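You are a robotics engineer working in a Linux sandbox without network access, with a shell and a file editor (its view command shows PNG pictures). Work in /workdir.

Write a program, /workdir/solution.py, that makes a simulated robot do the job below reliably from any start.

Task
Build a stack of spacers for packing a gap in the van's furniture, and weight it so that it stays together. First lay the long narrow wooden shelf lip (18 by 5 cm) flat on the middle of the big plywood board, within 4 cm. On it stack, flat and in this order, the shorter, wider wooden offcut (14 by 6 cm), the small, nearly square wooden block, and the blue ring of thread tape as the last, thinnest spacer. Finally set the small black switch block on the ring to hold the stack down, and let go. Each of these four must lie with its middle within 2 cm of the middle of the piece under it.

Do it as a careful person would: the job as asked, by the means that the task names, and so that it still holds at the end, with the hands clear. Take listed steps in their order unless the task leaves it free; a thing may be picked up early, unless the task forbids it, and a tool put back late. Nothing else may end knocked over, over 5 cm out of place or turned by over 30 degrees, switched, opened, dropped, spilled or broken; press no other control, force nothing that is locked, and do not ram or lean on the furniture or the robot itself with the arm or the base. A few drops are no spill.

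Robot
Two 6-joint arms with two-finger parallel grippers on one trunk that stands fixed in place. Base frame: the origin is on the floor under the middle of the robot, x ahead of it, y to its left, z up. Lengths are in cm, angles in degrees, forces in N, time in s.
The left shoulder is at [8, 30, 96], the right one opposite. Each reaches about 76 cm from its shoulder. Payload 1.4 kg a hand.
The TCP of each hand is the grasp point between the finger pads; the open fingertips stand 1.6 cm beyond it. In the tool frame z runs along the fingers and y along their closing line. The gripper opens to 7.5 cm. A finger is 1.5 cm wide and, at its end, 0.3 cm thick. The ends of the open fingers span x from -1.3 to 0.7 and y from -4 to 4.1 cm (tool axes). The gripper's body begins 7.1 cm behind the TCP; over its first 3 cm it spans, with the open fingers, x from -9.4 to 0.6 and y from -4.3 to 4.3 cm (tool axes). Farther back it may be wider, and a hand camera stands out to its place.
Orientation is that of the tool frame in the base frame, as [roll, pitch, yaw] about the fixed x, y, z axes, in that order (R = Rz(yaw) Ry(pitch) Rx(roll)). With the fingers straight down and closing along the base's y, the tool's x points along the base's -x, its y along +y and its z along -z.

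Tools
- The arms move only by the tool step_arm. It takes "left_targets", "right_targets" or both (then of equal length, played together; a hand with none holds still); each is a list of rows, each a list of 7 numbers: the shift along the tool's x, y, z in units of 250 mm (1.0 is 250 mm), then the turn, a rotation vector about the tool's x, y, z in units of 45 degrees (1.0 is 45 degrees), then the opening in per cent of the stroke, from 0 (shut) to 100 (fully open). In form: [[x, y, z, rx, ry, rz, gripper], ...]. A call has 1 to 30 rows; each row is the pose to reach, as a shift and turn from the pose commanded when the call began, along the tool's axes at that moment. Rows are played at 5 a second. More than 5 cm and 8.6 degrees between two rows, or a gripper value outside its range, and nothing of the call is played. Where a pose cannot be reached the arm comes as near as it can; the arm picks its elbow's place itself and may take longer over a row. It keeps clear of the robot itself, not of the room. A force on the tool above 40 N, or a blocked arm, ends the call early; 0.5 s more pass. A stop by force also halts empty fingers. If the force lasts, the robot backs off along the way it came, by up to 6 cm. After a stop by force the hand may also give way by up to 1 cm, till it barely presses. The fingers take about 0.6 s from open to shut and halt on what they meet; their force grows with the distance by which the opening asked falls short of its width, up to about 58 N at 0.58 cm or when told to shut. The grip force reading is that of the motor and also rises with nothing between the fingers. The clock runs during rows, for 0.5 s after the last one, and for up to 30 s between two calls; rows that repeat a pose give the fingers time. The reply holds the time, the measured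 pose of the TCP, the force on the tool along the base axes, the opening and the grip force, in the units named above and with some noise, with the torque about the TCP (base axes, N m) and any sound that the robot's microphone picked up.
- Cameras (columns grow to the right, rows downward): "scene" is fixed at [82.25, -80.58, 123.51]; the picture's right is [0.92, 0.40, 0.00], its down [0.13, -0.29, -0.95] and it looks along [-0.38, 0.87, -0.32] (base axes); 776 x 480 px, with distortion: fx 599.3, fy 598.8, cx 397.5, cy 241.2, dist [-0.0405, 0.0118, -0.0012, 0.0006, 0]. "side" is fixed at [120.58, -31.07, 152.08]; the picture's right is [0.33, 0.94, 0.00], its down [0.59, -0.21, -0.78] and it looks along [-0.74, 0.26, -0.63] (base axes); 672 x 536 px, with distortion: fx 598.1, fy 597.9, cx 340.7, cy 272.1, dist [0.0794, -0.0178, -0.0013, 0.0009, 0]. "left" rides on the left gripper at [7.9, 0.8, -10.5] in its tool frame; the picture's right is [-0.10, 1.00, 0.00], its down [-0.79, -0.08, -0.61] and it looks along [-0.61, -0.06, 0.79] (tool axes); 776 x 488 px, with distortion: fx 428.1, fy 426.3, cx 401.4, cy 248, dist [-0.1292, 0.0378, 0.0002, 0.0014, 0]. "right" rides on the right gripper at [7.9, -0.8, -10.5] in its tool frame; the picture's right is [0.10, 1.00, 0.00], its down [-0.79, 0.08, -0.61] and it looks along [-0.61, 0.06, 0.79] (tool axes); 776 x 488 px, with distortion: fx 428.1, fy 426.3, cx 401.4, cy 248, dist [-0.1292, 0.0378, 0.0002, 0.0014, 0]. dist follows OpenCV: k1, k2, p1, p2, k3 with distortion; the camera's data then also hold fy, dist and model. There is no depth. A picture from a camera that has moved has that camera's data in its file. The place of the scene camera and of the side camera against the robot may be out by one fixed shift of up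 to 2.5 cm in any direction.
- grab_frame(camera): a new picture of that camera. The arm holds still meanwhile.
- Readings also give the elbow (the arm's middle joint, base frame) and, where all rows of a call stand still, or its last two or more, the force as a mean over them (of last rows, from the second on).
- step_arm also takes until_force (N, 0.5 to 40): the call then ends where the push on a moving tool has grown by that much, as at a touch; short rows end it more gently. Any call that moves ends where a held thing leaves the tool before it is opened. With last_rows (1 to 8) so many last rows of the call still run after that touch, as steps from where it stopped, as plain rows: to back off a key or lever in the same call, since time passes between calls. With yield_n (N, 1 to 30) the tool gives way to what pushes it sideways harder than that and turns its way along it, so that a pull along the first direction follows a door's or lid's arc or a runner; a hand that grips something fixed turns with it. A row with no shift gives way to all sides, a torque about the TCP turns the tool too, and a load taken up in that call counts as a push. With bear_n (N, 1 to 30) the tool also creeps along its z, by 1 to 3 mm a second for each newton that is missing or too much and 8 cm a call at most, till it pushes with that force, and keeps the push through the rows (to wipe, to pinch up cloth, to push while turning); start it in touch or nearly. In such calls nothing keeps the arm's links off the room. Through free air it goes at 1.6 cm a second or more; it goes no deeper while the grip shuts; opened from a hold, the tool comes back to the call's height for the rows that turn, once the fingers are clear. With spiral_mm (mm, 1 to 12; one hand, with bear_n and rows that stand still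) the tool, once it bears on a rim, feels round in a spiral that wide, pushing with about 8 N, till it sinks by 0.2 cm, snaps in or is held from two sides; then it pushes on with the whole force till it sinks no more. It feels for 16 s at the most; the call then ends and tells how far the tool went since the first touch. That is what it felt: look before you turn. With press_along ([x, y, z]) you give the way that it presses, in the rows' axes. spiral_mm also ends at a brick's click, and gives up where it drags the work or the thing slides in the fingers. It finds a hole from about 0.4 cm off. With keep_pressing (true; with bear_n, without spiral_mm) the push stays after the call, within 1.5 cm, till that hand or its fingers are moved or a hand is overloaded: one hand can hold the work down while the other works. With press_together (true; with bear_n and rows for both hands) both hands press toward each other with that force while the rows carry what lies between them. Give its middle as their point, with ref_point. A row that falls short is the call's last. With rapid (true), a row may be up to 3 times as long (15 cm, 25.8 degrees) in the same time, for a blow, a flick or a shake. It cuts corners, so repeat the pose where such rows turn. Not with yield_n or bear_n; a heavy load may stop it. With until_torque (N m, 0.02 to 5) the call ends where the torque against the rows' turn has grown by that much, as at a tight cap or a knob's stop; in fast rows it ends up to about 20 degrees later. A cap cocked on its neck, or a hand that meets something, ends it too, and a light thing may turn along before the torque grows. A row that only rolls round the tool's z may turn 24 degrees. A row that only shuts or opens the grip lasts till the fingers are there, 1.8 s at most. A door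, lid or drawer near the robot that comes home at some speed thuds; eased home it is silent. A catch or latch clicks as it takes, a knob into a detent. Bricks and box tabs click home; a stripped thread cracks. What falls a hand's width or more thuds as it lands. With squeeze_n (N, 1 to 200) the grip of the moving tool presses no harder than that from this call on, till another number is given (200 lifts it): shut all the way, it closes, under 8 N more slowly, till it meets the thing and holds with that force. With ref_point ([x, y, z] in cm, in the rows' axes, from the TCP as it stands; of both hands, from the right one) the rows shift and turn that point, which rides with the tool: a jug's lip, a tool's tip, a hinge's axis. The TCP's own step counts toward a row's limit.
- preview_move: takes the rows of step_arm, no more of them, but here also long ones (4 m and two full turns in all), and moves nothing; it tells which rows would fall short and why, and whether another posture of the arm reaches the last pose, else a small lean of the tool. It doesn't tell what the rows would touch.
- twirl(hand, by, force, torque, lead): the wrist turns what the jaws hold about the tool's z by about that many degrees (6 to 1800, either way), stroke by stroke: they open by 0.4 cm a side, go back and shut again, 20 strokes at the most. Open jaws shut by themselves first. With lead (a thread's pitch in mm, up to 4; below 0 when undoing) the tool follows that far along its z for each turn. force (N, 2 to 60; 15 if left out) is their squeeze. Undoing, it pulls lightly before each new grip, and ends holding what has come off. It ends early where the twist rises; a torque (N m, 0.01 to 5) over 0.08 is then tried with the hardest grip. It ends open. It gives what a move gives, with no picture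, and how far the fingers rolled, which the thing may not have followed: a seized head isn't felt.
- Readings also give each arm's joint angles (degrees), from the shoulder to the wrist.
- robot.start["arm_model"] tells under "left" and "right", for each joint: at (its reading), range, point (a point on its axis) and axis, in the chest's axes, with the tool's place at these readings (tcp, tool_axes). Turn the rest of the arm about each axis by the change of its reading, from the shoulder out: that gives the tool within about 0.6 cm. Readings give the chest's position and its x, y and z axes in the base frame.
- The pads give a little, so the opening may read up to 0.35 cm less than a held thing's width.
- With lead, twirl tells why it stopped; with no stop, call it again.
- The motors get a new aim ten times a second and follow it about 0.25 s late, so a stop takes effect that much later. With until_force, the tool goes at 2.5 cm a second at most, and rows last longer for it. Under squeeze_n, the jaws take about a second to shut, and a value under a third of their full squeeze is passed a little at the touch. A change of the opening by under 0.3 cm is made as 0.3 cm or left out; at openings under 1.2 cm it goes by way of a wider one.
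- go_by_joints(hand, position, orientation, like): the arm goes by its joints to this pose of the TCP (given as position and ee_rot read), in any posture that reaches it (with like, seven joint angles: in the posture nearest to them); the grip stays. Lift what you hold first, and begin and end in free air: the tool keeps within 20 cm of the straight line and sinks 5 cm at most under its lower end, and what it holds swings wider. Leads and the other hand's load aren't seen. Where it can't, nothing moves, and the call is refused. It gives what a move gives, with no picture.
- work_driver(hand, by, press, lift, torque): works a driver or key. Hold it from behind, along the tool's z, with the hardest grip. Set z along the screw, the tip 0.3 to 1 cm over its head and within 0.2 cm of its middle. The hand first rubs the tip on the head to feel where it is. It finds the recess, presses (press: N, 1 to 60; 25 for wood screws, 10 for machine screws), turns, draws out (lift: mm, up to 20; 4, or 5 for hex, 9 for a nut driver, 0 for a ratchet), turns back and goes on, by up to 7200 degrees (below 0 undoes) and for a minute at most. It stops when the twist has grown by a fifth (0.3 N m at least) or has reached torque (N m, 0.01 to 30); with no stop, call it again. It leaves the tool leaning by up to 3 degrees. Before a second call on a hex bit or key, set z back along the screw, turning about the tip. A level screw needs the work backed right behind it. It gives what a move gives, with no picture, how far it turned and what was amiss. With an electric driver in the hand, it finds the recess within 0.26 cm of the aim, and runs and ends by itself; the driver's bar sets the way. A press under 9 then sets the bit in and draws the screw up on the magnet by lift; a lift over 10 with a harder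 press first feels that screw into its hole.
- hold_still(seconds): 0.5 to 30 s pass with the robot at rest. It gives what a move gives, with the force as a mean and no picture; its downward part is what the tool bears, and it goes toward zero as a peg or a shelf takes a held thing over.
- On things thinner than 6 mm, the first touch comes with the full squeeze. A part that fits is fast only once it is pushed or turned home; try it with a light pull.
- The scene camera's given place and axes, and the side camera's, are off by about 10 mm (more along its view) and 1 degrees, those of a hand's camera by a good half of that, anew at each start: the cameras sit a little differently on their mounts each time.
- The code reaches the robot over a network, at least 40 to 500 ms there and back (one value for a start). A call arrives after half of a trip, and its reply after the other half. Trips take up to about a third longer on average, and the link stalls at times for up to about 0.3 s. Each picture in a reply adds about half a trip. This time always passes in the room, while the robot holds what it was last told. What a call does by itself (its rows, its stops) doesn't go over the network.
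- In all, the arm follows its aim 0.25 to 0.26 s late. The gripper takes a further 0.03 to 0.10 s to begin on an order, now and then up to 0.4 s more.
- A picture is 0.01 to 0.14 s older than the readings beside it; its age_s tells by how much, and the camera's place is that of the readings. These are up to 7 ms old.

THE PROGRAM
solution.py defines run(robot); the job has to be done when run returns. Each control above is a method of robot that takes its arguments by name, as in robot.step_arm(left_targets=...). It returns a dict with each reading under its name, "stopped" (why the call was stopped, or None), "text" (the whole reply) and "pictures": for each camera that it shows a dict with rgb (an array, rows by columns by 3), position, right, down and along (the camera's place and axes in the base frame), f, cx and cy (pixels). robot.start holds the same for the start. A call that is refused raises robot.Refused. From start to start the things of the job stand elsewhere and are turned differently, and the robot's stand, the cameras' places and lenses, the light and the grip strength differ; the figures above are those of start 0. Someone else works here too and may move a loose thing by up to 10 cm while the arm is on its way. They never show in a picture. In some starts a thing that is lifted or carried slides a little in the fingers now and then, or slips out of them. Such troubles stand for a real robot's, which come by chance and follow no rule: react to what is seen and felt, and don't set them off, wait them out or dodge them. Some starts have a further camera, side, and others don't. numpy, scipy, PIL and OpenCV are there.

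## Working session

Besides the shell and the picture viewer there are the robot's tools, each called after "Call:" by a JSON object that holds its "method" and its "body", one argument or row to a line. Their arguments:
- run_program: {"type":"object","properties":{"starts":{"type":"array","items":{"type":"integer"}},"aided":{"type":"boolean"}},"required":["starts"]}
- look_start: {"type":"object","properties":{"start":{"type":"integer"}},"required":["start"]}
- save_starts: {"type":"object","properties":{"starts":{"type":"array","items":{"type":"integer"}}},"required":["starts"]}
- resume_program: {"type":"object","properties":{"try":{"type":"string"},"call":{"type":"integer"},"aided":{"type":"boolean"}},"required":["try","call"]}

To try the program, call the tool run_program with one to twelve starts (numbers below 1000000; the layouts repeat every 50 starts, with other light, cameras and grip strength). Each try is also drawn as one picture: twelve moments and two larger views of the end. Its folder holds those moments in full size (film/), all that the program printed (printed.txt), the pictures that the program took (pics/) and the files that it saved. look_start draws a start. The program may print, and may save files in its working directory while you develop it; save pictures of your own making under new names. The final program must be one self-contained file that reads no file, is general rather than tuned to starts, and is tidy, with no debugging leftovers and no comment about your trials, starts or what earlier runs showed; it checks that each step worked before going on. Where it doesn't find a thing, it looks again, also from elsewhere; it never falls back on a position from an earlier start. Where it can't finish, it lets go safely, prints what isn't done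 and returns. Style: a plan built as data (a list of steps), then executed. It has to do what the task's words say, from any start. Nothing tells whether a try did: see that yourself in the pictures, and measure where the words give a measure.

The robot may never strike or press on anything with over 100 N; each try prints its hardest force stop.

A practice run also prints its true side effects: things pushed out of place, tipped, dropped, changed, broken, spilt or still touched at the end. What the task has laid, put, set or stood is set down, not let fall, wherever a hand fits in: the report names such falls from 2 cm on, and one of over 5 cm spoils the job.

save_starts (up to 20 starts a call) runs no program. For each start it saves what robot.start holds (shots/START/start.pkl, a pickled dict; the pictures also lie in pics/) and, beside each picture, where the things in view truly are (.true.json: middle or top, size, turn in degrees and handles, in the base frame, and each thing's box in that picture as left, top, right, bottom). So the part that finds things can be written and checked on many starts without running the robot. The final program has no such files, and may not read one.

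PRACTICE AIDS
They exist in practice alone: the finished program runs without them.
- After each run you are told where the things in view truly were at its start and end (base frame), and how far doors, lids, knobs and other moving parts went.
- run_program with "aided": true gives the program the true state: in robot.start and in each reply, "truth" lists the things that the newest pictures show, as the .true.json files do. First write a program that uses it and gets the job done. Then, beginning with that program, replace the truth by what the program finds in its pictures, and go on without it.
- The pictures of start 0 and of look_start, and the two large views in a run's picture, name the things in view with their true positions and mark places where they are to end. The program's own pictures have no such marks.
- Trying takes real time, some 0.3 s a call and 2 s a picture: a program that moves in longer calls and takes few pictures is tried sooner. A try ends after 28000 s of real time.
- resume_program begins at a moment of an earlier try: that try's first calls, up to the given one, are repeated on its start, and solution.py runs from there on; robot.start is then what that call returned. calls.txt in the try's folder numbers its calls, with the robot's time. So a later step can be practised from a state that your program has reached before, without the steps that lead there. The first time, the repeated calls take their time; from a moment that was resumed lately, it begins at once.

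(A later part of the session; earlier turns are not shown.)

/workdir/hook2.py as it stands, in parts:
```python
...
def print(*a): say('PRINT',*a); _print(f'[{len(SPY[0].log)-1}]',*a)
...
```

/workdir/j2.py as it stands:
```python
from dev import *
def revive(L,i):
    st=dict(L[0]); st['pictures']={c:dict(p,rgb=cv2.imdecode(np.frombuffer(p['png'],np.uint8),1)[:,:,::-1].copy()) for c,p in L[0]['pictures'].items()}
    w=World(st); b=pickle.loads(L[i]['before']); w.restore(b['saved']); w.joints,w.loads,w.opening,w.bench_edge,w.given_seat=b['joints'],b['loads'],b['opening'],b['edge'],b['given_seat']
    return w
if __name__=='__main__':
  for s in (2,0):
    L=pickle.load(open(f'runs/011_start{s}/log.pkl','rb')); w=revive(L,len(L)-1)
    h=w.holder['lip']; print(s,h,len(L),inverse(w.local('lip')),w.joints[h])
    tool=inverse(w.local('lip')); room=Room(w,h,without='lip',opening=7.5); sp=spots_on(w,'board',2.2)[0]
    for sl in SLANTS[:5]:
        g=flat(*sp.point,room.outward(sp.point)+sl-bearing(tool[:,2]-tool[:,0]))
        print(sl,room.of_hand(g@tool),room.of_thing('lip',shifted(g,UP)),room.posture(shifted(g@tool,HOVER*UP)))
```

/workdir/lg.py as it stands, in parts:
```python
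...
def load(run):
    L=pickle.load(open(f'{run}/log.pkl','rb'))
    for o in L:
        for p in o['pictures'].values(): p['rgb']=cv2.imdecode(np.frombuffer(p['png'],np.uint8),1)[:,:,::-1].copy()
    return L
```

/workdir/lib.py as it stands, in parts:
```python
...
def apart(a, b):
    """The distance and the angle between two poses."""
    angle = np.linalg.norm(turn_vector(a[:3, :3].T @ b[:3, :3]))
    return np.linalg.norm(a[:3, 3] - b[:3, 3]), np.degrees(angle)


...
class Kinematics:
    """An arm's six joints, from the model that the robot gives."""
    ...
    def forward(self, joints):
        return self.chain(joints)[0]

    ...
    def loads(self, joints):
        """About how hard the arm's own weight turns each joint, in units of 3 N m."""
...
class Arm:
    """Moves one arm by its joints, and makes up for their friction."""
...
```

```bash
cd /workdir; cat src/g_room.py src/h_plan.py; cat hook2.py; cat sm.py nt.py
```

```text
# ---------------------------------------------------------------- room to move

LEAST_ROOM, TRAVEL_ROOM = 0.15, 1.6
LEAST_BEND = 24      # the elbow's reading, some way short of the stretched arm


class Room:
    """Tells where a hand can be, given the bench and the things that are known."""

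    def __init__(self, world, hand, opening=None, without=None):
        self.world, self.hand, self.kinematics = world, hand, world.kinematics[hand]
        self.shoulder = self.kinematics.points[0]
        opening = world.opening[hand] if opening is None else opening
        fingers = np.vstack([finger_points(FINGER_BULK, opening, side) for side in (1, -1)])
        self.balls = np.vstack([np.c_[fingers, np.zeros(len(fingers))], HAND_BULK * [1, SIDE[hand], 1, 1]])
        self.obstacles = [(np.eye(4), world.bench())]
        self.obstacles += [(inverse(world.pose(name)), SHAPES[name].bulk)
                           for name in world.anchor if name != without and world.holder[name] != hand]

    def _distances(self, points):
        return np.min([prism.distance(apply(back, points)) for back, prism in self.obstacles], axis=0)

    def of_hand(self, tool):
        return (self._distances(apply(tool, self.balls[:, :3])) - self.balls[:, 3]).min()

    def tightness(self, tool):
        """The cost of a pose that leaves the camera or the gripper's body little room."""
        balls = self.balls[-len(HAND_BULK):]
        return max(0, 1.2 - (self._distances(apply(tool, balls[:, :3])) - balls[:, 3]).min())

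    def of_thing(self, name, pose):
        rim = SHAPES[name].rim
        return self._distances(apply(pose, np.vstack([rim, rim[::3] * 0.4, rim + SHAPES[name].top * UP]))).min()

    def at(self, tool):
        """The room round the hand and what it holds."""
        load = self.world.held_by(self.hand)
        return min(self.of_hand(tool), self.of_thing(load, tool @ self.world.local(load)) if load else np.inf)

    def of_arms(self, joints):
        """The room between this arm and the other."""
        own, other = self.world.bulk(self.hand, joints), self.world.bulk(OTHER[self.hand])
        return (np.linalg.norm(own[:, None, :3] - other[:, :3], axis=2) - own[:, 3:] - other[:, 3]).min()

    def outward(self, point):
        """The heading from the shoulder to a point."""
        return bearing(np.asarray(point)[:2] - self.shoulder[:2])

    def posture(self, tool, margin=3):
        """The joints for a pose that is within reach with some degrees to spare, or None."""
        wrist = apply(tool, [0, 0, -16.65])
        if np.linalg.norm(wrist - self.kinematics.points[1]) > 60:
            return None
        seed = UPRIGHT + [-SIDE[self.hand] * self.outward(wrist), 0, 0, -30, 0, 0]
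        joints = self.world.joints_for(self.hand, tool, seed, margin)
        return joints if joints is not None and joints[2] >= LEAST_BEND + 2 * margin else None

    def _raised(self, joints, z):
        """The same tool pose at a greater height, drawn in as far as the arm needs."""
        tool = self.world.tool(self.hand, joints=joints)
        if tool[2, 3] >= z:
            return joints
        for inward in (0, 2, 4, 7, 10, 14):
            raised = self.posture(shifted(tool, (z - tool[2, 3]) * UP - inward * ahead(self.outward(tool[:3, 3]))))
            if raised is not None:
                return raised
        return joints

    def is_free(self, path, wanted=TRAVEL_ROOM):
        """Whether the room along a path is as wanted, or near its ends as much as these allow."""
        path = self.kinematics.sample(path, 1.0)
        tools = np.array([self.world.tool(self.hand, joints=joints) for joints in path])
        rooms = np.array([self.at(tool) for tool in tools])
        if min(self.of_arms(joints) for joints in path[::-3]) < min(self.of_arms(path[0]) - 0.5, 1):
            return False
        allowed = [rooms[end] + 0.25 * np.linalg.norm(tools[:, :3, 3] - tools[end, :3, 3], axis=1) for end in (0, -1)]
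        return (rooms > np.minimum(np.minimum(*allowed), wanted) - 0.15).all()

    def route(self, goal, lift=0.0):
        """Joint readings that lead to the goal over whatever is in the way."""
        start = self.world.joints[self.hand]
        heights = sorted(self.world.tool(self.hand, joints=joints)[2, 3] for joints in (start, goal))
        for z in [heights[0] + lift, *(heights[1] + rise for rise in (0, 2, 4, 7, 11, 16))]:
            path = [self._raised(start, z), self._raised(goal, z), goal]
            if z >= heights[0] + lift and self.is_free([start, *path]):
                return path
        raise Trouble(f"the {self.hand} arm has no free way")

    def way_out(self, length=4.5):
        """The pose a short, straight way off that takes the hand most surely clear."""
        tool, best = self.world.tool(self.hand), None
        back = -ahead(bearing(tool[:, 2] - tool[:, 0]))
        for rank, slope in enumerate((None, 60, 90, 20, 0)):
            way = -tool[:3, 2] if slope is None else back * np.cos(np.radians(slope)) + UP * np.sin(np.radians(slope))
            if self.world.joints_for(self.hand, shifted(tool, length * way), self.world.joints[self.hand]) is not None:
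                rooms = [self.at(shifted(tool, share * length * way)) for share in np.linspace(0.15, 1, 7)]
                score = 3 * min(min(rooms), 0.3) + min(rooms[-1], 1.0) - 0.1 * rank
                if best is None or score > best[0]:
                    best = score, shifted(tool, length * way)
        return tool if best is None else best[1]


# ---------------------------------------------------------------- choosing grips and places

TILTS = (28, 34, 39, 43, 46, 49, 52, 55, 58, 61, 65)
SLANTS = (0, 12, -12, 24, -24, 36, -36, 48, -48, 60, -60)     # of the fingers' heading against the arm's
HOVER, APPROACH, EASY_REACH = 2.2, 7.5, 60.5


@dataclass
class Grip:
    hand: str
    tool: np.ndarray     # the tool's pose in the thing's axes
    cost: float


@dataclass
class Spot:
    """Where a piece's middle is to come to lie, and on what; None is the bench."""
    point: np.ndarray
    under: str = None
    cost: float = 0.0
    rise: float = 0.0    # how far over the point the piece meets the leaning ring


def grip_frame(shape, direction, short, tilt):
    """The tool with its tips just over the thing's underside, so far short of its middle."""
    sine, cosine = np.sin(np.radians(tilt)), np.cos(np.radians(tilt))
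    tips = 0.3 if shape.body.high < 2.5 else 0.8
    position = UP * (tips + 0.5 * sine + 1.6 * cosine) - ahead(direction) * (1.6 * sine - 0.5 * cosine - 0.3 + short)
    return tool_frame(position, direction, tilt)


def strain(joints):
    """The cost of an arm that is nearly stretched, or of a wrist that is bent far sideways."""
    return max(0, 46 - joints[2]) / 10 + ((joints[4] - 90) / 45) ** 2


def grips(world, name, pose):
    """The ways to take hold of a thing that lies in this pose, each still to be checked."""
    shape, found = SHAPES[name], []
    for hand in HANDS:
        outward = bearing(pose[:3, 3] - world.kinematics[hand].points[0]) - yaw_of(pose)
        for direction in (0, 90, 180, 270) if shape.period else [outward + slant for slant in SLANTS[:7]]:
            width, length = shape.span(ahead(direction + 90)), shape.span(ahead(direction))
            if width < FULL_OPENING - 0.4 and abs(wrap(direction - outward)) < 100:
                shorts = np.arange(0, length / 2 - 1.2, max(length / 8, 1.0) - 0.01) if shape.body.tone == "wood" else [0]
                found += [Grip(hand, grip_frame(shape, direction, short, tilt),
                               abs(tilt - 42) / 25 + max(tilt - 56, 0) / 4 + 4 * short / length + 3 * (width > 6.5))
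                          for short, tilt in product(shorts, TILTS)]
    return sorted(found, key=lambda grip: grip.cost)


def awkwardness(world, name, pose, under):
    """The cost of a piece that overhangs what is under it, or that crowds the things on the bench."""
    rim, cost = apply(pose, SHAPES[name].rim), 0.0
    if under:
        points = apply(inverse(world.pose(under)), rim) * [1, 1, 0] + 0.5 * UP
        cost += 1.5 * (SHAPES[under].body.distance(points) > 0.6).mean()
    elif rim[:, 0].min() < world.bench_edge + 2:
        return np.inf
    for other in set(world.anchor) - {name, under, "board" if under else None}:
        if not world.holder[other] and world.pose(other)[2, 3] < BENCH_Z + 1:
            points = apply(inverse(world.pose(other)), rim) * [1, 1, 0] + 0.5 * UP
            cost += 0.8 * max(0, 2.5 - SHAPES[other].body.distance(points).min())
    return cost


def best_goal(world, name, hand, tool, spots, limit=np.inf):
    """For a piece that is held with the tool so: the cheapest pose on one of the spots, and its cost."""
    room, best = Room(world, hand, without=name, opening=FULL_OPENING), (None, limit)
    least_room, margin = (-0.4, 1) if world.holder[name] else (LEAST_ROOM, 4)
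    for spot, slant in product(spots, SLANTS):
        if spot.cost + (slant / 75) ** 2 >= best[1]:
            continue
        goal = flat(*spot.point, room.outward(spot.point) + slant - bearing(tool[:, 2] - tool[:, 0]))
        cost = spot.cost + awkwardness(world, name, goal, spot.under)
        if cost >= best[1] or room.of_hand(goal @ tool) < least_room \
                or room.of_thing(name, shifted(goal, (1 + 1.5 * spot.rise) * UP)) < 0.7:
            continue
        joints = room.posture(shifted(goal @ tool, (HOVER + spot.rise) * UP), margin)
        if joints is not None:
            cost += strain(joints) + room.tightness(goal @ tool) + 10 * max(0, 0.1 - room.of_hand(goal @ tool))
            best = (goal, cost) if cost < best[1] else best
    return best


def best_grip(world, name, spots, failed=()):
    """The cheapest grip with which a thing can be both taken and laid on one of the spots, and its cost."""
    pose, best = world.pose(name), (None, np.inf)
    rooms = {hand: Room(world, hand, opening=FULL_OPENING) for hand in HANDS}
    for grip in grips(world, name, pose):
        if grip.cost >= best[1]:
            break
        room, tool = rooms[grip.hand], pose @ grip.tool
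        if min(room.of_hand(tool @ frame([0, 0, -back])) for back in (0, 1.5, 3, 5)) < LEAST_ROOM:
            continue
        joints = room.posture(tool)
        if joints is not None and room.posture(tool @ frame([0, 0, -APPROACH]), margin=5) is not None:
            cost = grip.cost + strain(joints) + room.tightness(tool)
            cost += sum(other.hand == grip.hand and apart(other.tool, grip.tool)[1] < 7 for other in failed)
            goal, more = best_goal(world, name, grip.hand, grip.tool, spots, best[1] - cost)
            if goal is not None:
                best = grip, cost + more
    return best


def in_middle(world, under, slack):
    """The middle of a thing's top; where that is at the end of the arms' reach, a point up to slack nearer."""
    middle = world.middle(under)
    reach = min(np.linalg.norm((middle - arm.points[0])[:2]) for arm in world.kinematics.values())
    nearer = np.clip(reach - EASY_REACH, 0, slack)
    return [Spot(middle - way * ahead(bearing(middle)), under, way - nearer) for way in sorted({nearer, slack})]


# A nut stands out of the block, all but as wide as the ring's hole, so that even a centred ring hardly balances
# on it. Set a little aside, the ring leans a known way, and the switch block's weight then holds it flat.
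RING_ASIDE, RING_LEAN, RING_RISE = np.array([0, 0.6, 0]), 18, 0.7


def ring_aside(world):
    return (world.pose("ring")[:3, 3] - world.middle("block")) * [1, 1, 0]


def rock_ring(world, headroom=RING_RISE):
    """Expects the ring on the nut to lean as far as the room over it allows."""
    aside, lean = ring_aside(world), np.radians(RING_LEAN) * np.clip(headroom / RING_RISE, 0, 1)
    hinge = frame(world.middle("block") + aside / 2, turn(lean * ahead(bearing(aside) + 90)))
    world.put("ring", hinge @ frame(aside / 2), ROCKED)


def on_nut(world, under):
    return [Spot(world.middle(under) + RING_ASIDE, under)]


def against_lean(world, under):
    """On the ring, over that side of the nut which bears it."""
    aside = ring_aside(world)
    back = np.clip(1.25 - np.linalg.norm(aside), 0.1, 0.6) * ahead(bearing(aside))
    return [Spot(world.middle("block") - back + SHAPES[under].top * UP, "block", rise=RING_RISE)]


def spots_on_bench(world, name):
    """Free places along the bench's front, where a piece is easy to take again."""
    x, y = world.bench_edge + 4 + SHAPES[name].span(ahead(0)) / 2, world.pose(name)[1, 3]
    return [Spot(np.array([x, across, BENCH_Z]), None, abs(across - y) / 30 + abs(across) / 30) for across in range(-32, 33, 4)]


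def pulls(world, name):
    """Ways to hook a side of a thing and draw it in: the hook's place, and the thing's poses on the way."""
    shape, pose = SHAPES[name], world.pose(name)
    for direction, travel in product((0, 90, 180, 270), (4, 6, 8)):
        out, along = ahead(direction), ahead(direction + 90)
        depth, length = shape.span(out), shape.span(along)
        for lever in (0, length / 2 - 2, 2 - length / 2) if length > 10 else (0,):
            # Pushed off its middle, a sliding thing turns about a point on the other side.
            pivot = -(length ** 2 + depth ** 2) / 12 / (lever or 1e-3)
            angle = np.degrees(travel / (lever - pivot))
            swings = [frame(pivot * along) @ flat(0, 0, 0, share * angle) @ frame(-pivot * along)
                      for share in np.linspace(0, 1, 5)]
            yield out * depth / 2 + lever * along, out, [pose @ swing for swing in swings]


def hook_path(room, hook, out, poses, tilt):
    """The poses of the shut fingers that come down behind the hook's place and follow it, or None."""
    heading, (sine, cosine) = room.outward(apply(poses[0], hook)), ahead(tilt)[[1, 0]]
    if (poses[0][:3, :3] @ out) @ ahead(heading) < 0.6:
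        return None
    offset = UP * (0.6 + 0.5 * sine + 1.6 * cosine) + ahead(heading) * (1.3 * np.tan(np.radians(tilt + 8)) - 1.6 * sine + 0.5 * cosine)
    path = [tool_frame(apply(pose, hook) + offset, heading, tilt) for pose in poses]
    path = [shifted(path[0], 1.3 * ahead(heading) + height * UP) for height in (3.5, 0)] + path
    return path if all(room.of_hand(tool) > LEAST_ROOM and room.posture(tool) is not None for tool in path) else None


def best_pull(world, name, spots):
    """The hand and the path that best draw a thing to where it can be taken, or None."""
    saved, best = world.save(), (None, np.inf)
    for hand, (hook, out, poses) in product(HANDS, list(pulls(world, name))):
        room = Room(world, hand, opening=0, without=name)
        if any(room.of_thing(name, shifted(pose, UP)) < min(0.9, room.of_thing(name, shifted(poses[0], UP))) for pose in poses):
            continue
        path = next(filter(None, (hook_path(room, hook, out, poses, tilt) for tilt in (36, 42, 46, 50))), None)
        if path and poses[-1][0, 3] > world.bench_edge + 6:
            world.put(name, poses[-1], LAID)
            cost = min(best_grip(world, name, spots)[1], np.linalg.norm(poses[-1][:3, 3] - room.shoulder))
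            cost += apart(path[2], path[-1])[0] / 8
            world.restore(saved)
            best = ((hand, path), cost) if cost < best[1] else best
    return best[0]


# ---- development only
import pickle, traceback, os
np.set_printoptions(precision=2, suppress=True, linewidth=220)
NAMES={'plywood offcut':'board','shelf lip':'lip','bamboo offcut':'offcut','mounting block':'block','thread tape':'ring','switch block':'switch'}
def truth_list(o): return o['truth'] if isinstance(o['truth'],list) else o['truth']['things']
def slim(r):
    o={k:v for k,v in r.items() if k!='pictures'}
    o['pictures']={c:dict(p) for c,p in r.get('pictures',{}).items()}
    for p in o['pictures'].values(): p['png']=cv2.imencode('.png',np.asarray(p.pop('rgb'))[:,:,::-1])[1].tobytes()
    return o
CAP=520; NOTES=[]; SPY=[]; WORKER=[]
def snap(k):
    w=k.world
    return pickle.dumps(dict(saved=w.save(),joints=w.joints,loads=w.loads,opening=w.opening,edge=w.bench_edge,seated=k.eyes.seated,doubted=k.eyes.doubted,width=k.width,given_seat=w.given_seat,
        arms={h:{a:getattr(x,a) for a in ('command','aim','lag','way','grip')} for h,x in k.arms.items()}))
class Spy:
    def __init__(s,robot): s._r=robot; s.start=robot.start; s.Refused=robot.Refused; s.log=[dict(slim(robot.start),call='start')]; s.truth={}; s.time=0
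    def __getattr__(s,k):
        def f(**kw):
            if len(s.log)>CAP: raise RuntimeError('call cap')
            before=snap(WORKER[0]) if WORKER else None
            r=getattr(s._r,k)(**kw); s.log.append(dict(slim(r),call=k,args=kw,before=before)); s.time=r.get('time',s.time)
            if k=='grab_frame' and r.get('truth'): s.truth.update({NAMES[t['name']]:t for t in truth_list(r) if t['name'] in NAMES})
            if r.get('stopped'): say('STOPPED',r['stopped'])
            return r
        return f
def say(*a): NOTES.append(f'{len(SPY[0].log)-1} {SPY[0].time:.0f}s '+' '.join(map(str,a)))
def draw(w,pic,hand,text=''):
    im=np.ascontiguousarray(pic.rgb[:,:,::-1].astype(np.uint8))
    st=w._strokes(pic,hand,[n for n in w.anchor]+['fingers'])
    if len(st.owner):
        a,b=w._pixels(pic,hand,st,np.array([st.a,st.b]),w.state); n,off,cl,wo=w._measure(pic,hand,st,2.5)
        for p,q,o,c,k in zip(a,b,off,cl,wo):
            if k>0: cv2.line(im,tuple((((p*.75+q*.25)+.5)*16-8).astype(int).tolist()),tuple((((p*.25+q*.75)+.5)*16-8).astype(int).tolist()),(0,255,0) if abs(o)<1.5 and c>.3 else (0,0,255),1,cv2.LINE_AA,4)
    cv2.putText(im,text,(5,20),0,.7,(0,255,255),2)
    return im
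REFITS=[]
def note(kind,k,*a):
    w=k.world; T=SPY[0].truth
    if kind=='refit':
        tag={id(None):'=',id(SLID):'S',id(NUDGED):'N',id(TIPPED):'T'}.get(id(a[1]),'?')
        REFITS.append((a[0][:3] if a[1] is None else '')+f'{tag}{a[2].met:.0f}/{a[2].due:.0f}')
    elif kind=='look':
        hand,pic=a; lost=sorted(k.doubted); f=w.fits(pic,hand,list(w.anchor))
        say('look',hand[0],'*' if hand not in k.seated else '',' '.join(f'{n[:3]}{x.share:.2f}/{x.due:.0f}' for n,x in f.items() if x.due>3),'|',' '.join(REFITS),'DOUBT '+str(lost) if lost else ''); REFITS.clear()
        if 'ring' in w.anchor and 'block' in w.anchor and w.pose('ring')[2,3]>96 and not w.holder['ring'] and all(n in T for n in ('ring','block')):
            rel=lambda n:(np.array(T[n]['centre'])-T['block']['centre'])[:2]; mid=lambda n:(apply(w.pose(n),SHAPES[n].body.high/2*UP)-w.middle('block'))[:2]
            say('    ring est',mid('ring'),f"{lean_of(w.pose('ring')):.0f} true",rel('ring'),T['ring']['tilt'],*(['switch est',mid('switch'),'true',rel('switch'),T['switch']['tilt']] if 'switch' in T and 'switch' in w.anchor and T['switch']['centre'][2]>100 else []))
        os.makedirs('looks',exist_ok=True); cv2.imwrite(f'looks/{len(SPY[0].log)-1:03d}.jpg',draw(w,pic,hand,str(len(SPY[0].log)-1)),[1,85])
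    elif kind=='error':
        s=''
        if a[1] and a[0] in T: s=f" true {np.array(T[a[0]]['centre'][:2])} {T[a[0]]['foot_top_z'][0]} tilt {T[a[0]]['tilt']}"
        say('  seen' if a[1] else '  felt',a[0],a[2],f'lean {lean_of(w.pose(a[0])):.1f}',s)
    elif kind=='grip':
        t=w.pose(a[0])@a[1].tool; say('GRIP',a[0],a[1].hand,f'at {w.pose(a[0])[:3,3]} yaw {yaw_of(w.pose(a[0])):.0f} hd {bearing(t[:,2]):.0f} tilt {180-lean_of(t):.0f} short {np.linalg.norm(a[1].tool[:2,3]):.1f} edge {w.bench_edge:.1f}')
    elif kind=='gripped': say('gripped',a[0],f'{k.width[a[1]]:.2f} of {a[2]:.2f}')
    else: say(kind.upper(),*[x for x in a if isinstance(x,str)])
_run=run; _init=Worker.__init__; _print=print
def _new_init(s,r): _init(s,r); WORKER[:]=[s]
Worker.__init__=_new_init
def print(*a): say('PRINT',*a); _print(f'[{len(SPY[0].log)-1}]',*a)
def run(robot):
    spy=Spy(robot); SPY[:]=[spy]
    try: _run(spy)
    except Exception: say(traceback.format_exc()); _print(traceback.format_exc()[-600:])
    finally:
        if WORKER:
            w=WORKER[0].world
            for n in w.anchor: say('END',n,w.pose(n)[:3,3],f'lean {lean_of(w.pose(n)):.1f}')
        pickle.dump(spy.log,open('log.pkl','wb')); open('notes.txt','w').write('\n'.join(NOTES)+'\n')
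import sys,re,glob
for d in sorted(sum((glob.glob(f'runs/{a}*') for a in sys.argv[1:]),[])):
    try: N=open(d+'/notes.txt').read().split('\n')
    except Exception: print(d,'no notes'); continue
    print('==',d,[l for l in N if l.strip()][-1].split(' END')[0])
    seq=[]
    for l in N:
        p=l.split()
        if ' GRIP ' in l: seq.append(f"{p[0]}:{p[3][:3]}-{p[4][0]}{re.search(r'tilt (\d+)',l)[1]}")
        elif 'RELEASE' in l: seq.append(f'{p[0]}:rel')
        elif 'PRINT' in l or 'STOPPED' in l or 'Error' in l: seq.append('['+p[0]+' '+' '.join(p[3:])[:90].replace('Trouble: ','')+']')
    print('  ',' '.join(seq))
    R=[l for l in N if 'ring est' in l]
    for l in R[:1]+R[-1:]: print('  ',re.sub(r'\s+',' ',l))
import sys,re
run,a,b=sys.argv[1],int(sys.argv[2]),int(sys.argv[3]); skip=sys.argv[4] if len(sys.argv)>4 else 'felt'
last=None
for l in open(f'runs/{run}/notes.txt'):
    p=l.split()
    if not p or not p[0].isdigit() or not a<=int(p[0])<=b or re.search(skip,l): continue
    t=' '.join(p[2:]).replace('[ ','[')
    if t.startswith('look'): t='look '+p[3]+' '+t.split('|')[1].strip()
    if t.startswith('ring est'):
        key=re.findall(r'true [^a-z]*',t)
        if key==last: continue
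        last=key
    print(p[0],t[:140])
```

```bash
cd /workdir; ls runs | tail -12; cat j5.py; cat resume.py; cat exp10.py; cat ed.py; du -sh runs
```

```text
016_start7
017_start2
018_start2
019_start2
020_start1
020_start3
020_start4
020_start5
020_start6
020_start7
020_start8
020_start9
from j2 import *
L=pickle.load(open(f'runs/{sys.argv[1]}/log.pkl','rb')); h=sys.argv[2]
for i in range(int(sys.argv[3]),int(sys.argv[4])):
    if L[i]['call']=='step_arm':
        b=pickle.loads(L[i+1]['before']); w=revive(L,i+1); ld=w.held_by(h)
        print(i,len(L[i]['args'][h+'_targets']) if h+'_targets' in L[i]['args'] else '-','q',w.joints[h],'lag',b['arms'][h]['aim']-w.joints[h],'F',L[i][h+'_ft_force'],'op',L[i][h+'_opening'],f"room {Room(w,h).of_hand(w.tool(h)):.2f}",w.tool(h)[:3,3])

def resumed(robot,run_dir,call):
    L=pickle.load(open(f'/workdir/runs/{run_dir}/log.pkl','rb'))
    st=dict(L[0]); st['pictures']={c:dict(p,rgb=cv2.imdecode(np.frombuffer(p['png'],np.uint8),1)[:,:,::-1].copy()) for c,p in L[0]['pictures'].items()}
    spy=Spy(robot); SPY[:]=[spy]; spy.start=st; spy.log[0]=L[0]
    k=Worker(spy); w=k.world; b=pickle.loads(L[call+(L[call]['call']!='grab_frame' or L[call+1]['call']=='grab_frame')]['before'])
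    w.restore(b['saved']); w.joints,w.loads,w.opening,w.bench_edge,w.given_seat=b['joints'],b['loads'],b['opening'],b['edge'],b['given_seat']
    k.eyes.seated,k.eyes.doubted,k.width=b['seated'],b['doubted'],b['width']
    for h,x in b['arms'].items():
        for a,v in x.items(): setattr(k.arms[h],a,v)
    return spy,k,w
def dump(spy):
    pickle.dump(spy.log,open('log.pkl','wb')); open('notes.txt','w').write('\n'.join(NOTES)+'\n')
def tell(spy,cam,tag,names=('thread tape',)):
    r=spy.grab_frame(camera=cam)
    _print(tag,[(t['centre'],t.get('foot_top_z'),t.get('tilt')) for t in truth_list(r) if t['name'] in names])
def tell2(spy,cam,tag):
    r=spy.grab_frame(camera=cam); T={t['name']:t for t in truth_list(r)}
    a,b,n=T.get('thread tape'),T.get('mounting block'),T.get('first pronged nut'); s=T.get('switch block')
    F=[x for x in spy.log if 'right_ft_force' in x][-1]
    _print(tag,'ring',np.array(a['centre'])-b['centre'] if a and b else None,a and a['tilt'],'block',b and b['centre'],n and n['now'],'F',F['left_ft_force'],F['right_ft_force'],
       ('switch',np.array(s['centre'])-b['centre'],s['tilt']) if s and b and s['centre'][2]>96 else '')
def push(a,by):
    a._play([a.kinematics.solve(shifted(a.command,by),a.aim)]*3)
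def go_on(spy,k):
    try:
        for _ in range(8):
            step = next((step for step in PLAN if not is_done(k.eyes, step)), None)
            if step is None: break
            try: advance(k,step)
            except Trouble as t: print('Trouble',t); k.recover()
        k.finish()
    except Exception: _print(traceback.format_exc()[-800:])
    finally: dump(spy)
def run(robot):
    spy,k,w=resumed(robot,'012_start2',200); k.arms['left'].glide(shifted(w.tool('left'),2*UP)); go_on(spy,k)
def sub(f,a,b,n=1):
    f=f if '/' in f else '/workdir/src/'+f
    s=open(f).read(); assert s.count(a)>=1,(f,a); assert n==0 or s.count(a)==n,(f,a,s.count(a)); open(f,'w').write(s.replace(a,b))
2.5G	runs
```

```bash
cd /workdir; python3 sm.py 020_
```

```text
== runs/020_start1 297 455s
   14:lip-l43 [19 the shelf lip is no longer where it was] 23:lip-l34 53:rel 57:off-r46 83:rel 87:blo-r46 117:rel 121:rin-r52 148:rel 152:swi-l55 [180 the left arm can't reach there] 251:rel 255:swi-l55 291:rel
   152 265s ring est [0.02 0.9 ] 18 true [0.1 0.9] 18
   295 448s ring est [0.1 1.09] 0 true [0.2 1. ] 0 switch est [ 0.18 -0.62] true [ 0. -0.6] 1
== runs/020_start3 222 350s
   14:lip-l46 [29 the left arm has no free way] 50:rel 54:off-r46 82:rel 86:blo-r46 117:rel 121:rin-l52 155:rel 159:swi-l55 182:rel 186:swi-r56 215:rel
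   159 253s ring est [0.05 0.89] 18 true [0.2 0.9] 18
   219 342s ring est [0. 0.75] 2 true [0.1 0.8] 0 switch est [ 0.26 -0.35] true [ 0.2 -0.3] 0
== runs/020_start4 376 560s
   15:lip-l46 63:rel 70:off-r46 101:rel 105:blo-r46 [118 stopped in row 2 (right hand): the held thing left the tool; the commanded pose is now the] [118 the right arm was stopped: stopped in row 2 (right hand): the held thing left the] [119 the small block has slipped out of the fingers] 132:blo-r46 [145 stopped in row 6 (right hand): the held thing left the tool; the commanded pose is now the] [145 the right arm was stopped: stopped in row 6 (right hand): the held thing left the] [146 the small block has slipped out of the fingers] 159:blo-r39 208:rel 212:rin-r52 246:rel 250:swi-l55 [279 the left arm can't reach there] 330:rel 334:swi-r52 369:rel
   250 399s ring est [0.47 0.89] 17 true [0.5 0.9] 18
   373 552s ring est [0.49 0.97] 2 true [0.5 1. ] 0 switch est [ 0.02 -0.28] true [-0.2 -0.4] 1
== runs/020_start5 349 551s
   14:lip-l52 47:rel 51:off-r46 78:rel 82:blo-r46 112:rel 116:rin-r52 140:rel 144:swi-r52 176:rel 180:swi-r48 212:rel 216:swi-r50 250:rel 254:rin-l53 282:rel 286:swi-r65 342:rel
   144 240s ring est [0.17 0.73] 17 true [0.3 0.9] 18
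   346 543s ring est [0.2 0.63] 0 true [0.3 0.8] 0 switch est [ 0.01 -0.67] true [ 0.1 -0.6] 1
== runs/020_start6 520 842s
   97:lip-l39 126:rel 130:off-r49 155:rel 159:blo-l52 192:rel 196:rin-l55 226:rel 230:swi-l58 317:rel 321:swi-l58 [367 the fingers don't get round the switch block] 368:swi-l58 [if RuntimeError('call cap')] [RuntimeError: ]
   230 497s ring est [0.33 0.66] 19 true [0.4 0.6] 19
   435 733s ring est [0.52 0.94] 15 true [0.8 0.9] 16 switch est [-1.1 -0.17] true [-1.1 -0.2] 1
== runs/020_start7 239 351s
   32:lip-l43 77:rel 81:off-r46 108:rel 112:blo-r55 144:rel 148:rin-r58 178:rel 182:swi-r58 233:rel
   182 271s ring est [0.3 0.85] 17 true [0.4 0.9] 17
   237 345s ring est [0.45 1.12] 1 true [0.5 1.1] 0 switch est [ 0.18 -0.23] true [ 0.2 -0.3] 1
== runs/020_start8 206 346s
   14:lip-r52 43:rel 47:off-r49 88:rel 92:blo-r52 133:rel 137:rin-r55 165:rel 169:swi-r58 199:rel
   169 278s ring est [0.32 0.94] 17 true [0.5 1. ] 17
   203 338s ring est [0.38 0.88] 2 true [0.5 0.9] 0 switch est [-0.06 -0.39] true [ 0. -0.3] 1
== runs/020_start9 213 355s
   14:lip-l49 56:rel 60:off-r46 91:rel 95:blo-r46 122:rel 126:rin-r52 [129 the tape ring is no longer where it was] 142:rin-r52 169:rel 173:swi-l55 206:rel
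   173 292s ring est [0.16 0.86] 17 true [0.3 0.9] 18
   210 347s ring est [0.21 0.84] 0 true [0.2 0.8] 0 switch est [ 0.05 -0.58] true [ 0.1 -0.6] 1
```

```bash
cd /workdir; cat > j8.py <<'E'
from j2 import *
import glob
F=Arm.FRICTION; rows=[]
for d in sorted(glob.glob('runs/020_*')):
    L=pickle.load(open(d+'/log.pkl','rb'))
    for i in range(1,len(L)-1):
        if L[i]['call']!='step_arm' or L[i].get('stopped'): continue
        h='left' if 'left_targets' in L[i]['args'] else 'right'
        b=pickle.loads(L[i+1]['before']); a=pickle.loads(L[i]['before']); x=b['arms'][h]
        mv=b['joints'][h]-a['joints'][h]
        if np.linalg.norm(mv)<8: continue
        k=Kinematics(L[0],h)
        res=x['aim']-b['joints'][h]-F*x['way']
        e=apart(k.forward(x['aim']-F*x['way']),k.forward(b['joints'][h]))
        rows.append((d[-6:],i,h,e,res))
E_=np.array([r[3] for r in rows]); R=np.array([r[4] for r in rows])
print(len(rows),np.percentile(E_,[50,90,95,99],axis=0)); print(np.median(R,axis=0),np.percentile(abs(R),[50,90,95],axis=0))
for r in rows:
    if r[3][0]>0.75 or r[3][1]>1.5: print(r[0],r[1],r[2],np.round(r[3],2),r[4])
L=pickle.load(open('runs/020_start6/log.pkl','rb'))
for i in (317,318,319,320): print(i,L[i]['call'],{k:v for k,v in L[i]['args'].items() if 'targets' not in k},L[i]['text'][:900])
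E
OMP_NUM_THREADS=1 python3 j8.py
```

```text
501 [[0.53 0.81]
 [1.12 1.88]
 [1.29 2.24]
 [1.72 3.36]]
[-0.   -0.17 -0.16 -0.17 -0.04 -0.03] [[0.11 0.52 0.36 0.43 0.22 0.17]
 [0.28 1.34 1.03 1.05 0.51 0.41]
 [0.34 1.51 1.58 1.45 0.63 0.48]]
start1 1 left [0.45 1.62] [ 0.13 -1.22  0.05 -0.43  0.22  0.06]
start1 4 right [0.53 1.52] [ 0.28 -1.33 -0.02 -0.15  0.22  0.21]
start1 7 left [1.09 0.99] [ 0.13 -0.9  -0.71  0.68  0.47 -0.07]
start1 21 left [0.77 1.19] [ 0.13 -0.78 -0.07 -0.19  0.64 -0.03]
start1 28 left [0.98 1.41] [ 0.02  1.01  0.36 -0.21 -0.14 -0.45]
start1 37 left [1.05 2.06] [ 0.16 -0.46 -0.82 -0.4   1.    0.38]
start1 41 left [1.32 2.5 ] [ 0.04 -1.65  1.07 -1.92 -0.47  0.13]
start1 71 right [0.91 1.85] [-0.07 -0.63 -0.11 -1.09 -0.31 -0.15]
start1 89 right [0.88 0.49] [-0.39 -1.46  0.9   0.76 -0.46 -0.58]
start1 92 right [1.16 2.22] [ 0.13 -1.4  -0.13 -0.7   0.19  0.03]
start1 104 right [1.05 1.67] [ 0.07 -1.19  0.66 -1.14  0.02 -0.09]
start1 122 right [1.   1.45] [ 0.1  -1.29  0.02 -0.08 -0.27 -0.33]
start1 127 right [0.87 1.08] [ 0.27  0.21 -1.08 -0.21  0.27  0.16]
start1 138 right [1.23 1.46] [ 0.12 -1.05 -0.65  0.25  0.13 -0.01]
start1 153 right [0.86 0.53] [-0.04 -1.24 -0.14  0.86 -0.05 -0.12]
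start1 155 left [0.94 2.42] [ 0.16 -0.8   0.18 -1.58  0.58  0.37]
start1 158 left [1.28 2.18] [-0.01 -0.08 -0.86 -1.3  -0.18 -0.16]
start1 169 left [1.07 2.24] [ 0.39 -1.45  0.32 -0.89  0.63  0.43]
start1 170 left [0.77 0.88] [-0.04  0.92 -0.45  0.37 -0.18 -0.21]
start1 173 left [0.84 1.45] [-0.01 -0.79  0.46 -1.12 -0.03 -0.07]
start1 183 left [1.38 1.88] [ 0.12 -1.41 -0.08 -0.34  0.39 -0.14]
start1 259 left [0.77 0.37] [ 0.27  1.28 -0.19 -0.74  0.33  0.11]
start1 265 left [0.79 0.33] [ 0.21  1.39 -0.42 -0.75  0.06 -0.11]
start1 273 left [1.26 1.83] [ 0.12 -1.31 -0.09 -0.44  0.07  0.01]
start3 1 left [0.45 1.52] [ 0.19 -1.11 -0.05 -0.34  0.22  0.12]
start3 4 right [0.5  1.52] [ 0.13 -1.33  0.05 -0.22  0.22  0.26]
start3 10 left [0.78 1.14] [-0.13  0.81  0.79 -0.57 -0.02  0.32]
start3 12 right [1.14 1.25] [ 0.11 -0.93 -0.83  0.48  0.35 -0.14]
start3 28 left [0.85 1.75] [-0.04 -0.46 -0.42 -0.58  1.04 -0.07]
start3 31 left [1.6  2.82] [-0.07 -1.61 -0.78 -0.1   0.83  0.27]
start3 34 left [1.24 2.14] [-0.47 -0.43 -0.97 -0.46 -0.9  -0.39]
start3 35 left [0.8  1.81] [-0.09 -0.73  0.6  -1.61 -0.67  0.1 ]
start3 68 right [0.9  1.53] [-0.06 -0.36 -0.52 -0.64 -0.05 -0.14]
start3 70 right [1.72 3.24] [-0.33 -1.83  0.02 -1.42 -0.07 -0.12]
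start3 71 right [1.15 1.75] [ 0.02  0.16 -1.58 -0.25 -0.11 -0.3 ]
start3 87 right [1.12 0.81] [-0.01  1.53 -0.59 -0.13  0.09 -0.08]
start3 91 right [1.17 2.06] [ 0.1  -1.34 -0.23 -0.62  0.16  0.2 ]
start3 103 right [1.12 1.63] [-0.01 -0.73 -0.3  -0.61  0.07  0.06]
start3 122 right [0.92 1.17] [-0.06 -0.04 -1.37  0.26 -0.31  0.07]
start3 125 left [1.04 1.29] [ 0.27 -1.19 -0.15  0.07  0.04  0.04]
start3 134 left [0.9 1.3] [-0.16 -0.2  -0.75 -0.25 -0.59  0.06]
start3 144 left [1.23 1.48] [ 0.02 -1.13 -0.54  0.23 -0.19 -0.23]
start3 178 left [0.82 1.38] [-0.15 -0.53  0.07 -0.87 -0.06 -0.38]
start3 205 right [1.03 1.46] [-0.02 -0.83 -0.   -0.62  0.08 -0.1 ]
start4 16 right [0.5  1.72] [-0.14 -0.95  0.15 -0.89 -0.07  0.24]
start4 30 left [1.02 1.99] [-0.07 -0.56 -0.3  -1.09 -0.27 -0.09]
start4 68 left [0.91 1.02] [-0.12 -0.96 -0.17 -0.07  0.42 -0.54]
start4 85 right [0.8  1.64] [-0.13 -0.24 -0.35 -0.92 -0.51 -0.47]
start4 107 right [1.16 1.21] [ 0.05 -1.27 -0.52  0.6  -0.31  0.03]
start4 110 right [0.88 0.88] [ 0.09  1.3  -0.17 -0.31  0.11  0.09]
start4 121 right [0.7 1.6] [ 0.19 -1.05 -0.3  -0.22  0.19  0.56]
start4 123 left [0.88 1.04] [ 0.22 -0.92 -0.17  0.15  0.56 -0.04]
start4 127 left [0.76 0.71] [-0.24 -1.12 -0.18  0.61 -0.01 -0.12]
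start4 136 right [0.97 1.61] [ 0.03  1.05  0.54 -0.39 -0.5   0.42]
start4 154 left [0.97 0.46] [-0.45 -1.33 -0.11  1.03 -0.03 -0.37]
start4 166 right [0.88 1.65] [0.26 1.07 0.01 0.37 0.12 0.32]
start4 174 right [0.91 1.  ] [-0.26 -1.28  0.32  0.75 -0.91 -0.4 ]
start4 227 right [1.15 1.71] [ 0.17 -1.43  0.06 -0.14 -0.52 -0.35]
start4 282 left [0.85 0.81] [ 0.19 -0.57 -0.69  1.97 -0.22 -0.1 ]
start4 283 left [0.85 0.35] [ 0.16 -1.1  -0.1   0.94  0.33  0.04]
start4 335 left [1.4  0.38] [-0.26 -1.54 -0.87  2.06 -0.14 -0.32]
start4 350 right [1.34 2.06] [ 0.03 -1.22 -0.35 -0.19 -0.63 -0.41]
start4 372 right [0.78 1.05] [-0.06  0.35 -1.59  0.21  0.11 -0.12]
start4 374 right [0.84 0.92] [ 0.14  1.77 -1.76  0.88  0.09 -0.1 ]
start5 4 right [0.53 1.63] [ 0.15 -1.43  0.07 -0.24  0.22  0.28]
start5 10 left [0.8  1.01] [-0.26  0.82  0.81 -0.69 -0.02  0.11]
start5 12 right [0.92 0.99] [ 0.15 -0.98 -0.28  0.23  0.31 -0.19]
start5 30 left [0.94 1.96] [-0.08 -0.42 -0.3  -1.11 -0.55 -0.22]
start5 33 left [1.03 1.92] [ 0.01 -0.2  -0.68 -0.89 -0.78  0.04]
start5 52 left [0.66 1.5 ] [ 0.07 -1.26  0.05 -0.29  0.22  0.13]
start5 65 right [0.92 1.96] [-0.01 -0.65  0.07 -1.37 -0.08  0.04]
start5 87 right [0.81 1.27] [ 0.15  1.04  0.06 -0.13  0.13  0.4 ]
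start5 99 right [1.73 2.63] [ 0.06 -1.28 -0.12 -1.23  0.19 -0.05]
start5 117 right [0.92 1.37] [-0.01 -1.34  0.27 -0.3  -0.05 -0.01]
start5 130 right [1.2  1.66] [ 0.02 -1.39 -0.07 -0.08 -0.48 -0.35]
start5 131 right [0.84 1.17] [-0.06  1.01 -0.56  0.67  0.24  0.17]
start5 157 right [0.81 1.23] [ 0.06 -0.43 -0.55  0.09  0.53  0.33]
start5 181 right [1.59 1.61] [-0.22 -1.67 -0.03  0.11 -0.39 -0.08]
start5 184 right [1.12 0.42] [-0.15  1.43 -0.27 -0.99 -0.48 -0.24]
start5 193 right [1.15 2.06] [ 0.03 -0.78 -0.15 -1.13  0.13 -0.03]
start5 195 right [1.66 2.08] [-0.25 -1.51 -0.28 -0.27 -0.2  -0.36]
start5 197 right [1.07 1.41] [-0.06 -1.02  0.19 -0.58  0.   -0.03]
start5 217 right [1.47 1.51] [-0.21 -0.97 -1.02  0.57 -0.03  0.36]
start5 227 right [0.91 1.52] [-0.12 -0.25 -0.67 -0.6  -0.09 -0.14]
start5 229 right [1.51 2.13] [ 0.09 -1.57  0.05 -0.6   0.06 -0.07]
start5 256 right [0.92 1.31] [-0.2  -1.12 -0.74  0.57 -0.27 -0.12]
start5 258 left [0.94 1.66] [ 0.03  0.04 -0.75 -0.95  0.03  0.06]
start5 272 left [0.83 1.07] [ 0.04  1.28 -1.04  0.68 -0.47 -0.17]
start5 273 left [0.92 1.13] [ 0.03 -0.74 -0.05 -0.33  0.01  0.1 ]
start5 302 right [1.29 2.  ] [ 0.09 -1.3  -0.06 -0.64  0.06 -0.26]
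start5 348 right [0.84 1.55] [-0.21 -0.9  -0.8   0.18 -0.34 -0.21]
start6 7 left [0.8  0.21] [ 0.13 -0.85 -0.22  0.97  0.17 -0.08]
start6 27 left [1.01 1.16] [ 0.11 -0.86 -0.92  0.61  0.08 -0.43]
start6 32 right [0.79 1.32] [ 0.16 -1.01 -0.02 -0.23  0.52 -0.21]
start6 54 left [0.88 1.22] [-0.12  1.54 -1.51  1.05  0.45  0.  ]
start6 60 left [0.8  0.56] [-0.34 -1.44  1.23 -0.16  0.17 -0.15]
start6 80 right [1.23 2.22] [ 0.18 -0.97 -0.91 -0.35  0.4  -0.22]
start6 95 left [1.07 1.48] [-0.25 -0.99 -0.65  0.07 -0.38  0.31]
start6 110 left [1.01 2.02] [-0.03 -0.74 -0.15 -0.88  0.88  0.06]
start6 113 left [1.33 1.89] [-0.14 -1.2  -0.12 -0.48 -0.39 -0.25]
start6 114 left [0.98 1.78] [ 0.01  0.65 -2.4   0.3  -0.69 -0.43]
start6 115 left [1.59 2.45] [ 0.02 -1.22 -0.24 -0.98 -0.38  0.07]
start6 144 right [1.14 2.37] [-0.03 -0.63 -0.04 -1.69  0.08 -0.09]
start6 147 right [1.04 1.97] [ 0.08  0.16 -1.04 -1.02 -0.26 -0.16]
start6 160 right [0.69 1.57] [-0.07 -1.32  0.06 -0.31  0.02  0.1 ]
start6 174 left [0.95 1.61] [ 0.08 -0.87  0.1  -0.68  0.48  0.17]
start6 178 left [1.63 2.29] [-0.1  -0.81 -0.7  -0.78 -0.14 -0.04]
start6 197 left [0.97 1.24] [-0.11 -1.49  0.3  -0.02 -0.13  0.24]
start6 231 left [0.77 1.3 ] [ 0.15 -1.23  0.28 -0.35  0.04 -0.02]
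start6 320 left [0.52 3.36] [-0.06  1.88 -5.33  6.81  0.01  0.06]
start6 322 left [0.82 2.63] [-0.06  0.24 -4.42  6.81 -0.04  0.06]
start6 325 left [0.61 4.78] [ 0.02  1.9  -4.94  7.79 -0.33  0.4 ]
start6 344 left [1.   4.72] [ 0.05  1.92 -4.06  6.84 -0.02  0.3 ]
start6 368 left [0.33 4.41] [-0.25  0.34 -3.73  7.75 -0.1   0.5 ]
start6 369 left [1.48 1.92] [-0.16  0.67 -5.5   6.75 -0.31 -0.01]
start6 372 left [0.68 3.19] [ 0.08  1.13 -5.19  7.24 -0.    0.14]
start6 396 left [1.07 4.79] [-0.18  2.06 -4.16  6.89 -0.18  0.11]
start6 418 left [0.72 3.17] [ 0.01  0.73 -5.01  7.43 -0.18  0.18]
start6 420 left [1.84 2.06] [-0.26  2.83 -7.53  6.73 -0.31  0.22]
start6 421 left [1.16 3.12] [ -0.19   5.76 -10.77   8.07  -0.39   0.53]
start7 7 left [0.82 0.9 ] [ 0.2  -0.77 -0.43  0.28  0.29 -0.13]
start7 21 left [1.23 1.77] [ 0.1   3.31 -4.56  3.02  0.12  0.22]
start7 34 left [1.21 1.69] [-0.06  0.98  0.84 -0.03  0.23  0.21]
start7 49 left [1.1  2.24] [ 0.06 -1.08  0.08 -0.96  1.02  0.08]
start7 51 left [0.64 1.64] [ 0.08 -0.57  0.2  -0.04  1.52  0.36]
start7 52 left [1.1  1.93] [ 0.15 -1.4   1.03 -1.52 -0.25 -0.05]
start7 54 left [1.61 2.65] [ 0.07 -0.97 -0.35 -1.29 -0.16 -0.13]
start7 96 right [1.05 1.75] [ 0.08 -0.5  -0.51 -0.73  0.15  0.1 ]
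start7 113 right [1.23 2.15] [ 0.22 -1.31 -0.03 -0.76  0.18  0.13]
start7 128 right [0.96 1.83] [ 0.12 -0.34 -0.37 -1.09  0.32  0.07]
start7 149 right [1.05 1.37] [-0.01 -1.53  0.39 -0.17 -0.35 -0.1 ]
start7 166 right [1.38 1.82] [ 0.03 -1.47 -0.04 -0.26 -0.41 -0.09]
start7 183 right [0.91 1.2 ] [-0.06  1.51 -1.12  0.89  0.36  0.27]
start7 199 right [1.59 1.28] [ 0.36 -1.67 -0.12  0.9   0.5   0.55]
start7 200 right [0.8  0.33] [-0.28  0.97 -0.28 -0.44 -0.39 -0.33]
start8 12 right [0.83 0.79] [ 0.21 -0.83 -0.38  0.38  0.29 -0.53]
start8 30 right [1.65 2.75] [ 0.04 -0.96 -0.2  -1.57 -0.03  0.2 ]
start8 32 right [2.05 2.71] [ 0.18 -0.59 -1.9  -0.15  0.32  0.54]
start8 33 right [2.66 4.  ] [-0.01 -2.1  -0.23 -1.6  -0.47 -0.24]
start8 48 right [0.93 1.73] [-0.41 -1.08  0.04 -0.5   0.17  0.35]
start8 63 right [0.95 1.77] [-0.15 -0.46 -0.33 -0.97 -0.15 -0.2 ]
start8 65 right [1.74 3.21] [-0.41 -1.39 -0.37 -1.45 -0.13 -0.17]
start8 69 right [1.39 2.25] [ 0.2  -1.36  0.67 -1.55 -0.23  0.16]
start8 138 right [0.82 1.1 ] [-0.02 -1.53  0.7  -0.2  -0.34 -0.29]
start8 152 right [1.18 1.72] [ 0.18 -1.43  0.22 -0.45 -0.28 -0.16]
start8 153 right [1.01 0.97] [-0.09  0.53  0.81 -0.49  0.04  0.44]
start8 156 right [1.21 1.08] [ 0.16 -1.75  1.06 -0.33 -0.07 -0.28]
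start9 30 left [1.15 2.37] [-0.13 -0.43 -0.38 -1.47 -0.39 -0.25]
start9 33 left [0.89 1.75] [ 0.04 -0.19 -0.65 -0.5  -0.71 -0.4 ]
start9 75 right [0.8  1.54] [ 0.2  -0.3  -0.37 -0.84  0.33 -0.1 ]
start9 111 right [1.07 1.24] [-0.49 -1.48  0.23  0.44 -0.7  -0.26]
start9 113 right [1.56 2.11] [-0.   -0.49 -1.49 -0.12  0.01 -0.04]
start9 127 right [0.75 1.2 ] [-0.07 -1.44  0.7  -0.37 -0.49  0.17]
start9 132 left [0.78 1.27] [ 0.1  -1.22  0.52 -0.59  0.48 -0.19]
start9 146 right [1.   1.45] [-0.45  0.07 -0.95 -0.43  0.08  0.17]
start9 157 right [0.91 1.69] [-0.1  -1.56  0.47 -0.57 -0.21 -0.21]
start9 176 left [1.08 2.42] [-0.01 -1.17  0.02 -1.09  0.09  0.32]
start9 179 left [1.05 1.49] [-0.24 -0.07 -0.94 -0.62 -0.39 -0.32]
start9 211 left [1.12 1.23] [ 0.25  1.5  -0.79  0.51  0.42  0.3 ]
317 grab_frame {'camera': 'left'} taken
318 step_arm {'squeeze_n': 200} time: 598.4
left_position: [54.35, 15.55, 93.48]
left_ee_rot: [179.4, 55.8, 163.2]
left_ft_force: [-0.8, 0.2, 0.8]
left_mean force: [-0.26, -0.04, -0.05]
left_wrist_torque: [-0.02, -0.02, 0.02]
left_opening: 6.04
left_grip_force: 0.1
left_joint angles: [16.8, 17.9, 0.0, 110.5, -4.2, 90.6, 0.0]
left_elbow: [15.69, 27.08, 121.11]
left hand out of reach, approached as far as the arm can: row 1 (row 1: the arm can't take that pose from this posture; short by 0.0 cm and 4.0 degrees)
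right_position: [37.21, -36.55, 105.16]
right_ee_rot: [-179.9, 16.7, 178.7]
right_ft_force: [-0.5, 0.6, -0.1]
right_mean force: [-0.39, 0.28, -0.14]
right_wrist_torque: [-0.04, 0.01, -0.03]
right_opening: 7.49
right_grip_force: 0.0
right_joint angles: [-12.0, 6.6, 0.0, 80.5, 76.4, 87.0, -10.3]
right_elbow: [10.89, -31.01, 122.2]
left joints allow a turn about the tool's z of: [120.0, -120.0]
chest position: [-0.0,
319 step_arm {'squeeze_n': 200} time: 599.9
left_position: [54.33, 15.54, 93.46]
left_ee_rot: [179.4, 55.8, 163.2]
left_ft_force: [-1.0, 0.6, -0.2]
left_mean force: [-1.4, 0.42, -0.06]
left_wrist_torque: [0.0, -0.03, -0.04]
left_opening: 7.49
left_grip_force: 0.0
left_joint angles: [16.8, 17.9, 0.0, 110.5, -4.1, 90.6, 0.0]
left_elbow: [15.69, 27.08, 121.11]
right_position: [37.21, -36.55, 105.16]
right_ee_rot: [-179.9, 16.7, 178.7]
right_ft_force: [0.3, -0.3, -0.1]
right_mean force: [-0.39, 0.32, -0.27]
right_wrist_torque: [0.03, -0.01, -0.01]
right_opening: 7.49
right_grip_force: 0.0
right_joint angles: [-12.0, 6.6, 0.0, 80.5, 76.4, 87.0, -10.3]
right_elbow: [10.89, -31.01, 122.2]
left joints allow a turn about the tool's z of: [120.0, -120.0]
chest position: [-0.0, 0.0, 96.01]
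chest axes: [[1.0, 0.0, 0.0], [0.0, 1.0, 0.0], [0.0, 0.0, 1.0]]
320 step_arm {} time: 602.4
left_position: [50.45, 16.73, 96.05]
left_ee_rot: [179.4, 59.4, 163.2]
left_ft_force: [6.7, -2.3, -0.2]
left_wrist_torque: [0.02, -0.03, 0.02]
left_opening: 7.49
left_grip_force: 0.1
left_joint angles: [16.9, 6.2, 0.0, 121.4, -7.0, 90.6, 0.0]
left_elbow: [10.6, 28.57, 122.2]
right_position: [37.21, -36.54, 105.16]
right_ee_rot: [-179.9, 16.7, 178.7]
right_ft_force: [0.2, -0.7, -0.3]
right_wrist_torque: [-0.03, -0.07, 0.01]
right_opening: 7.49
right_grip_force: 0.0
right_joint angles: [-12.0, 6.7, 0.0, 80.5, 76.4, 87.0, -10.3]
right_elbow: [10.89, -31.01, 122.2]
left joints allow a turn about the tool's z of: [120.0, -120.0]
chest position: [-0.0, 0.0, 96.01]
chest axes: [[1.0, 0.0, 0.0], [0.0, 1.0, 0.0], [0.0, 0.0, 1.0]]
```

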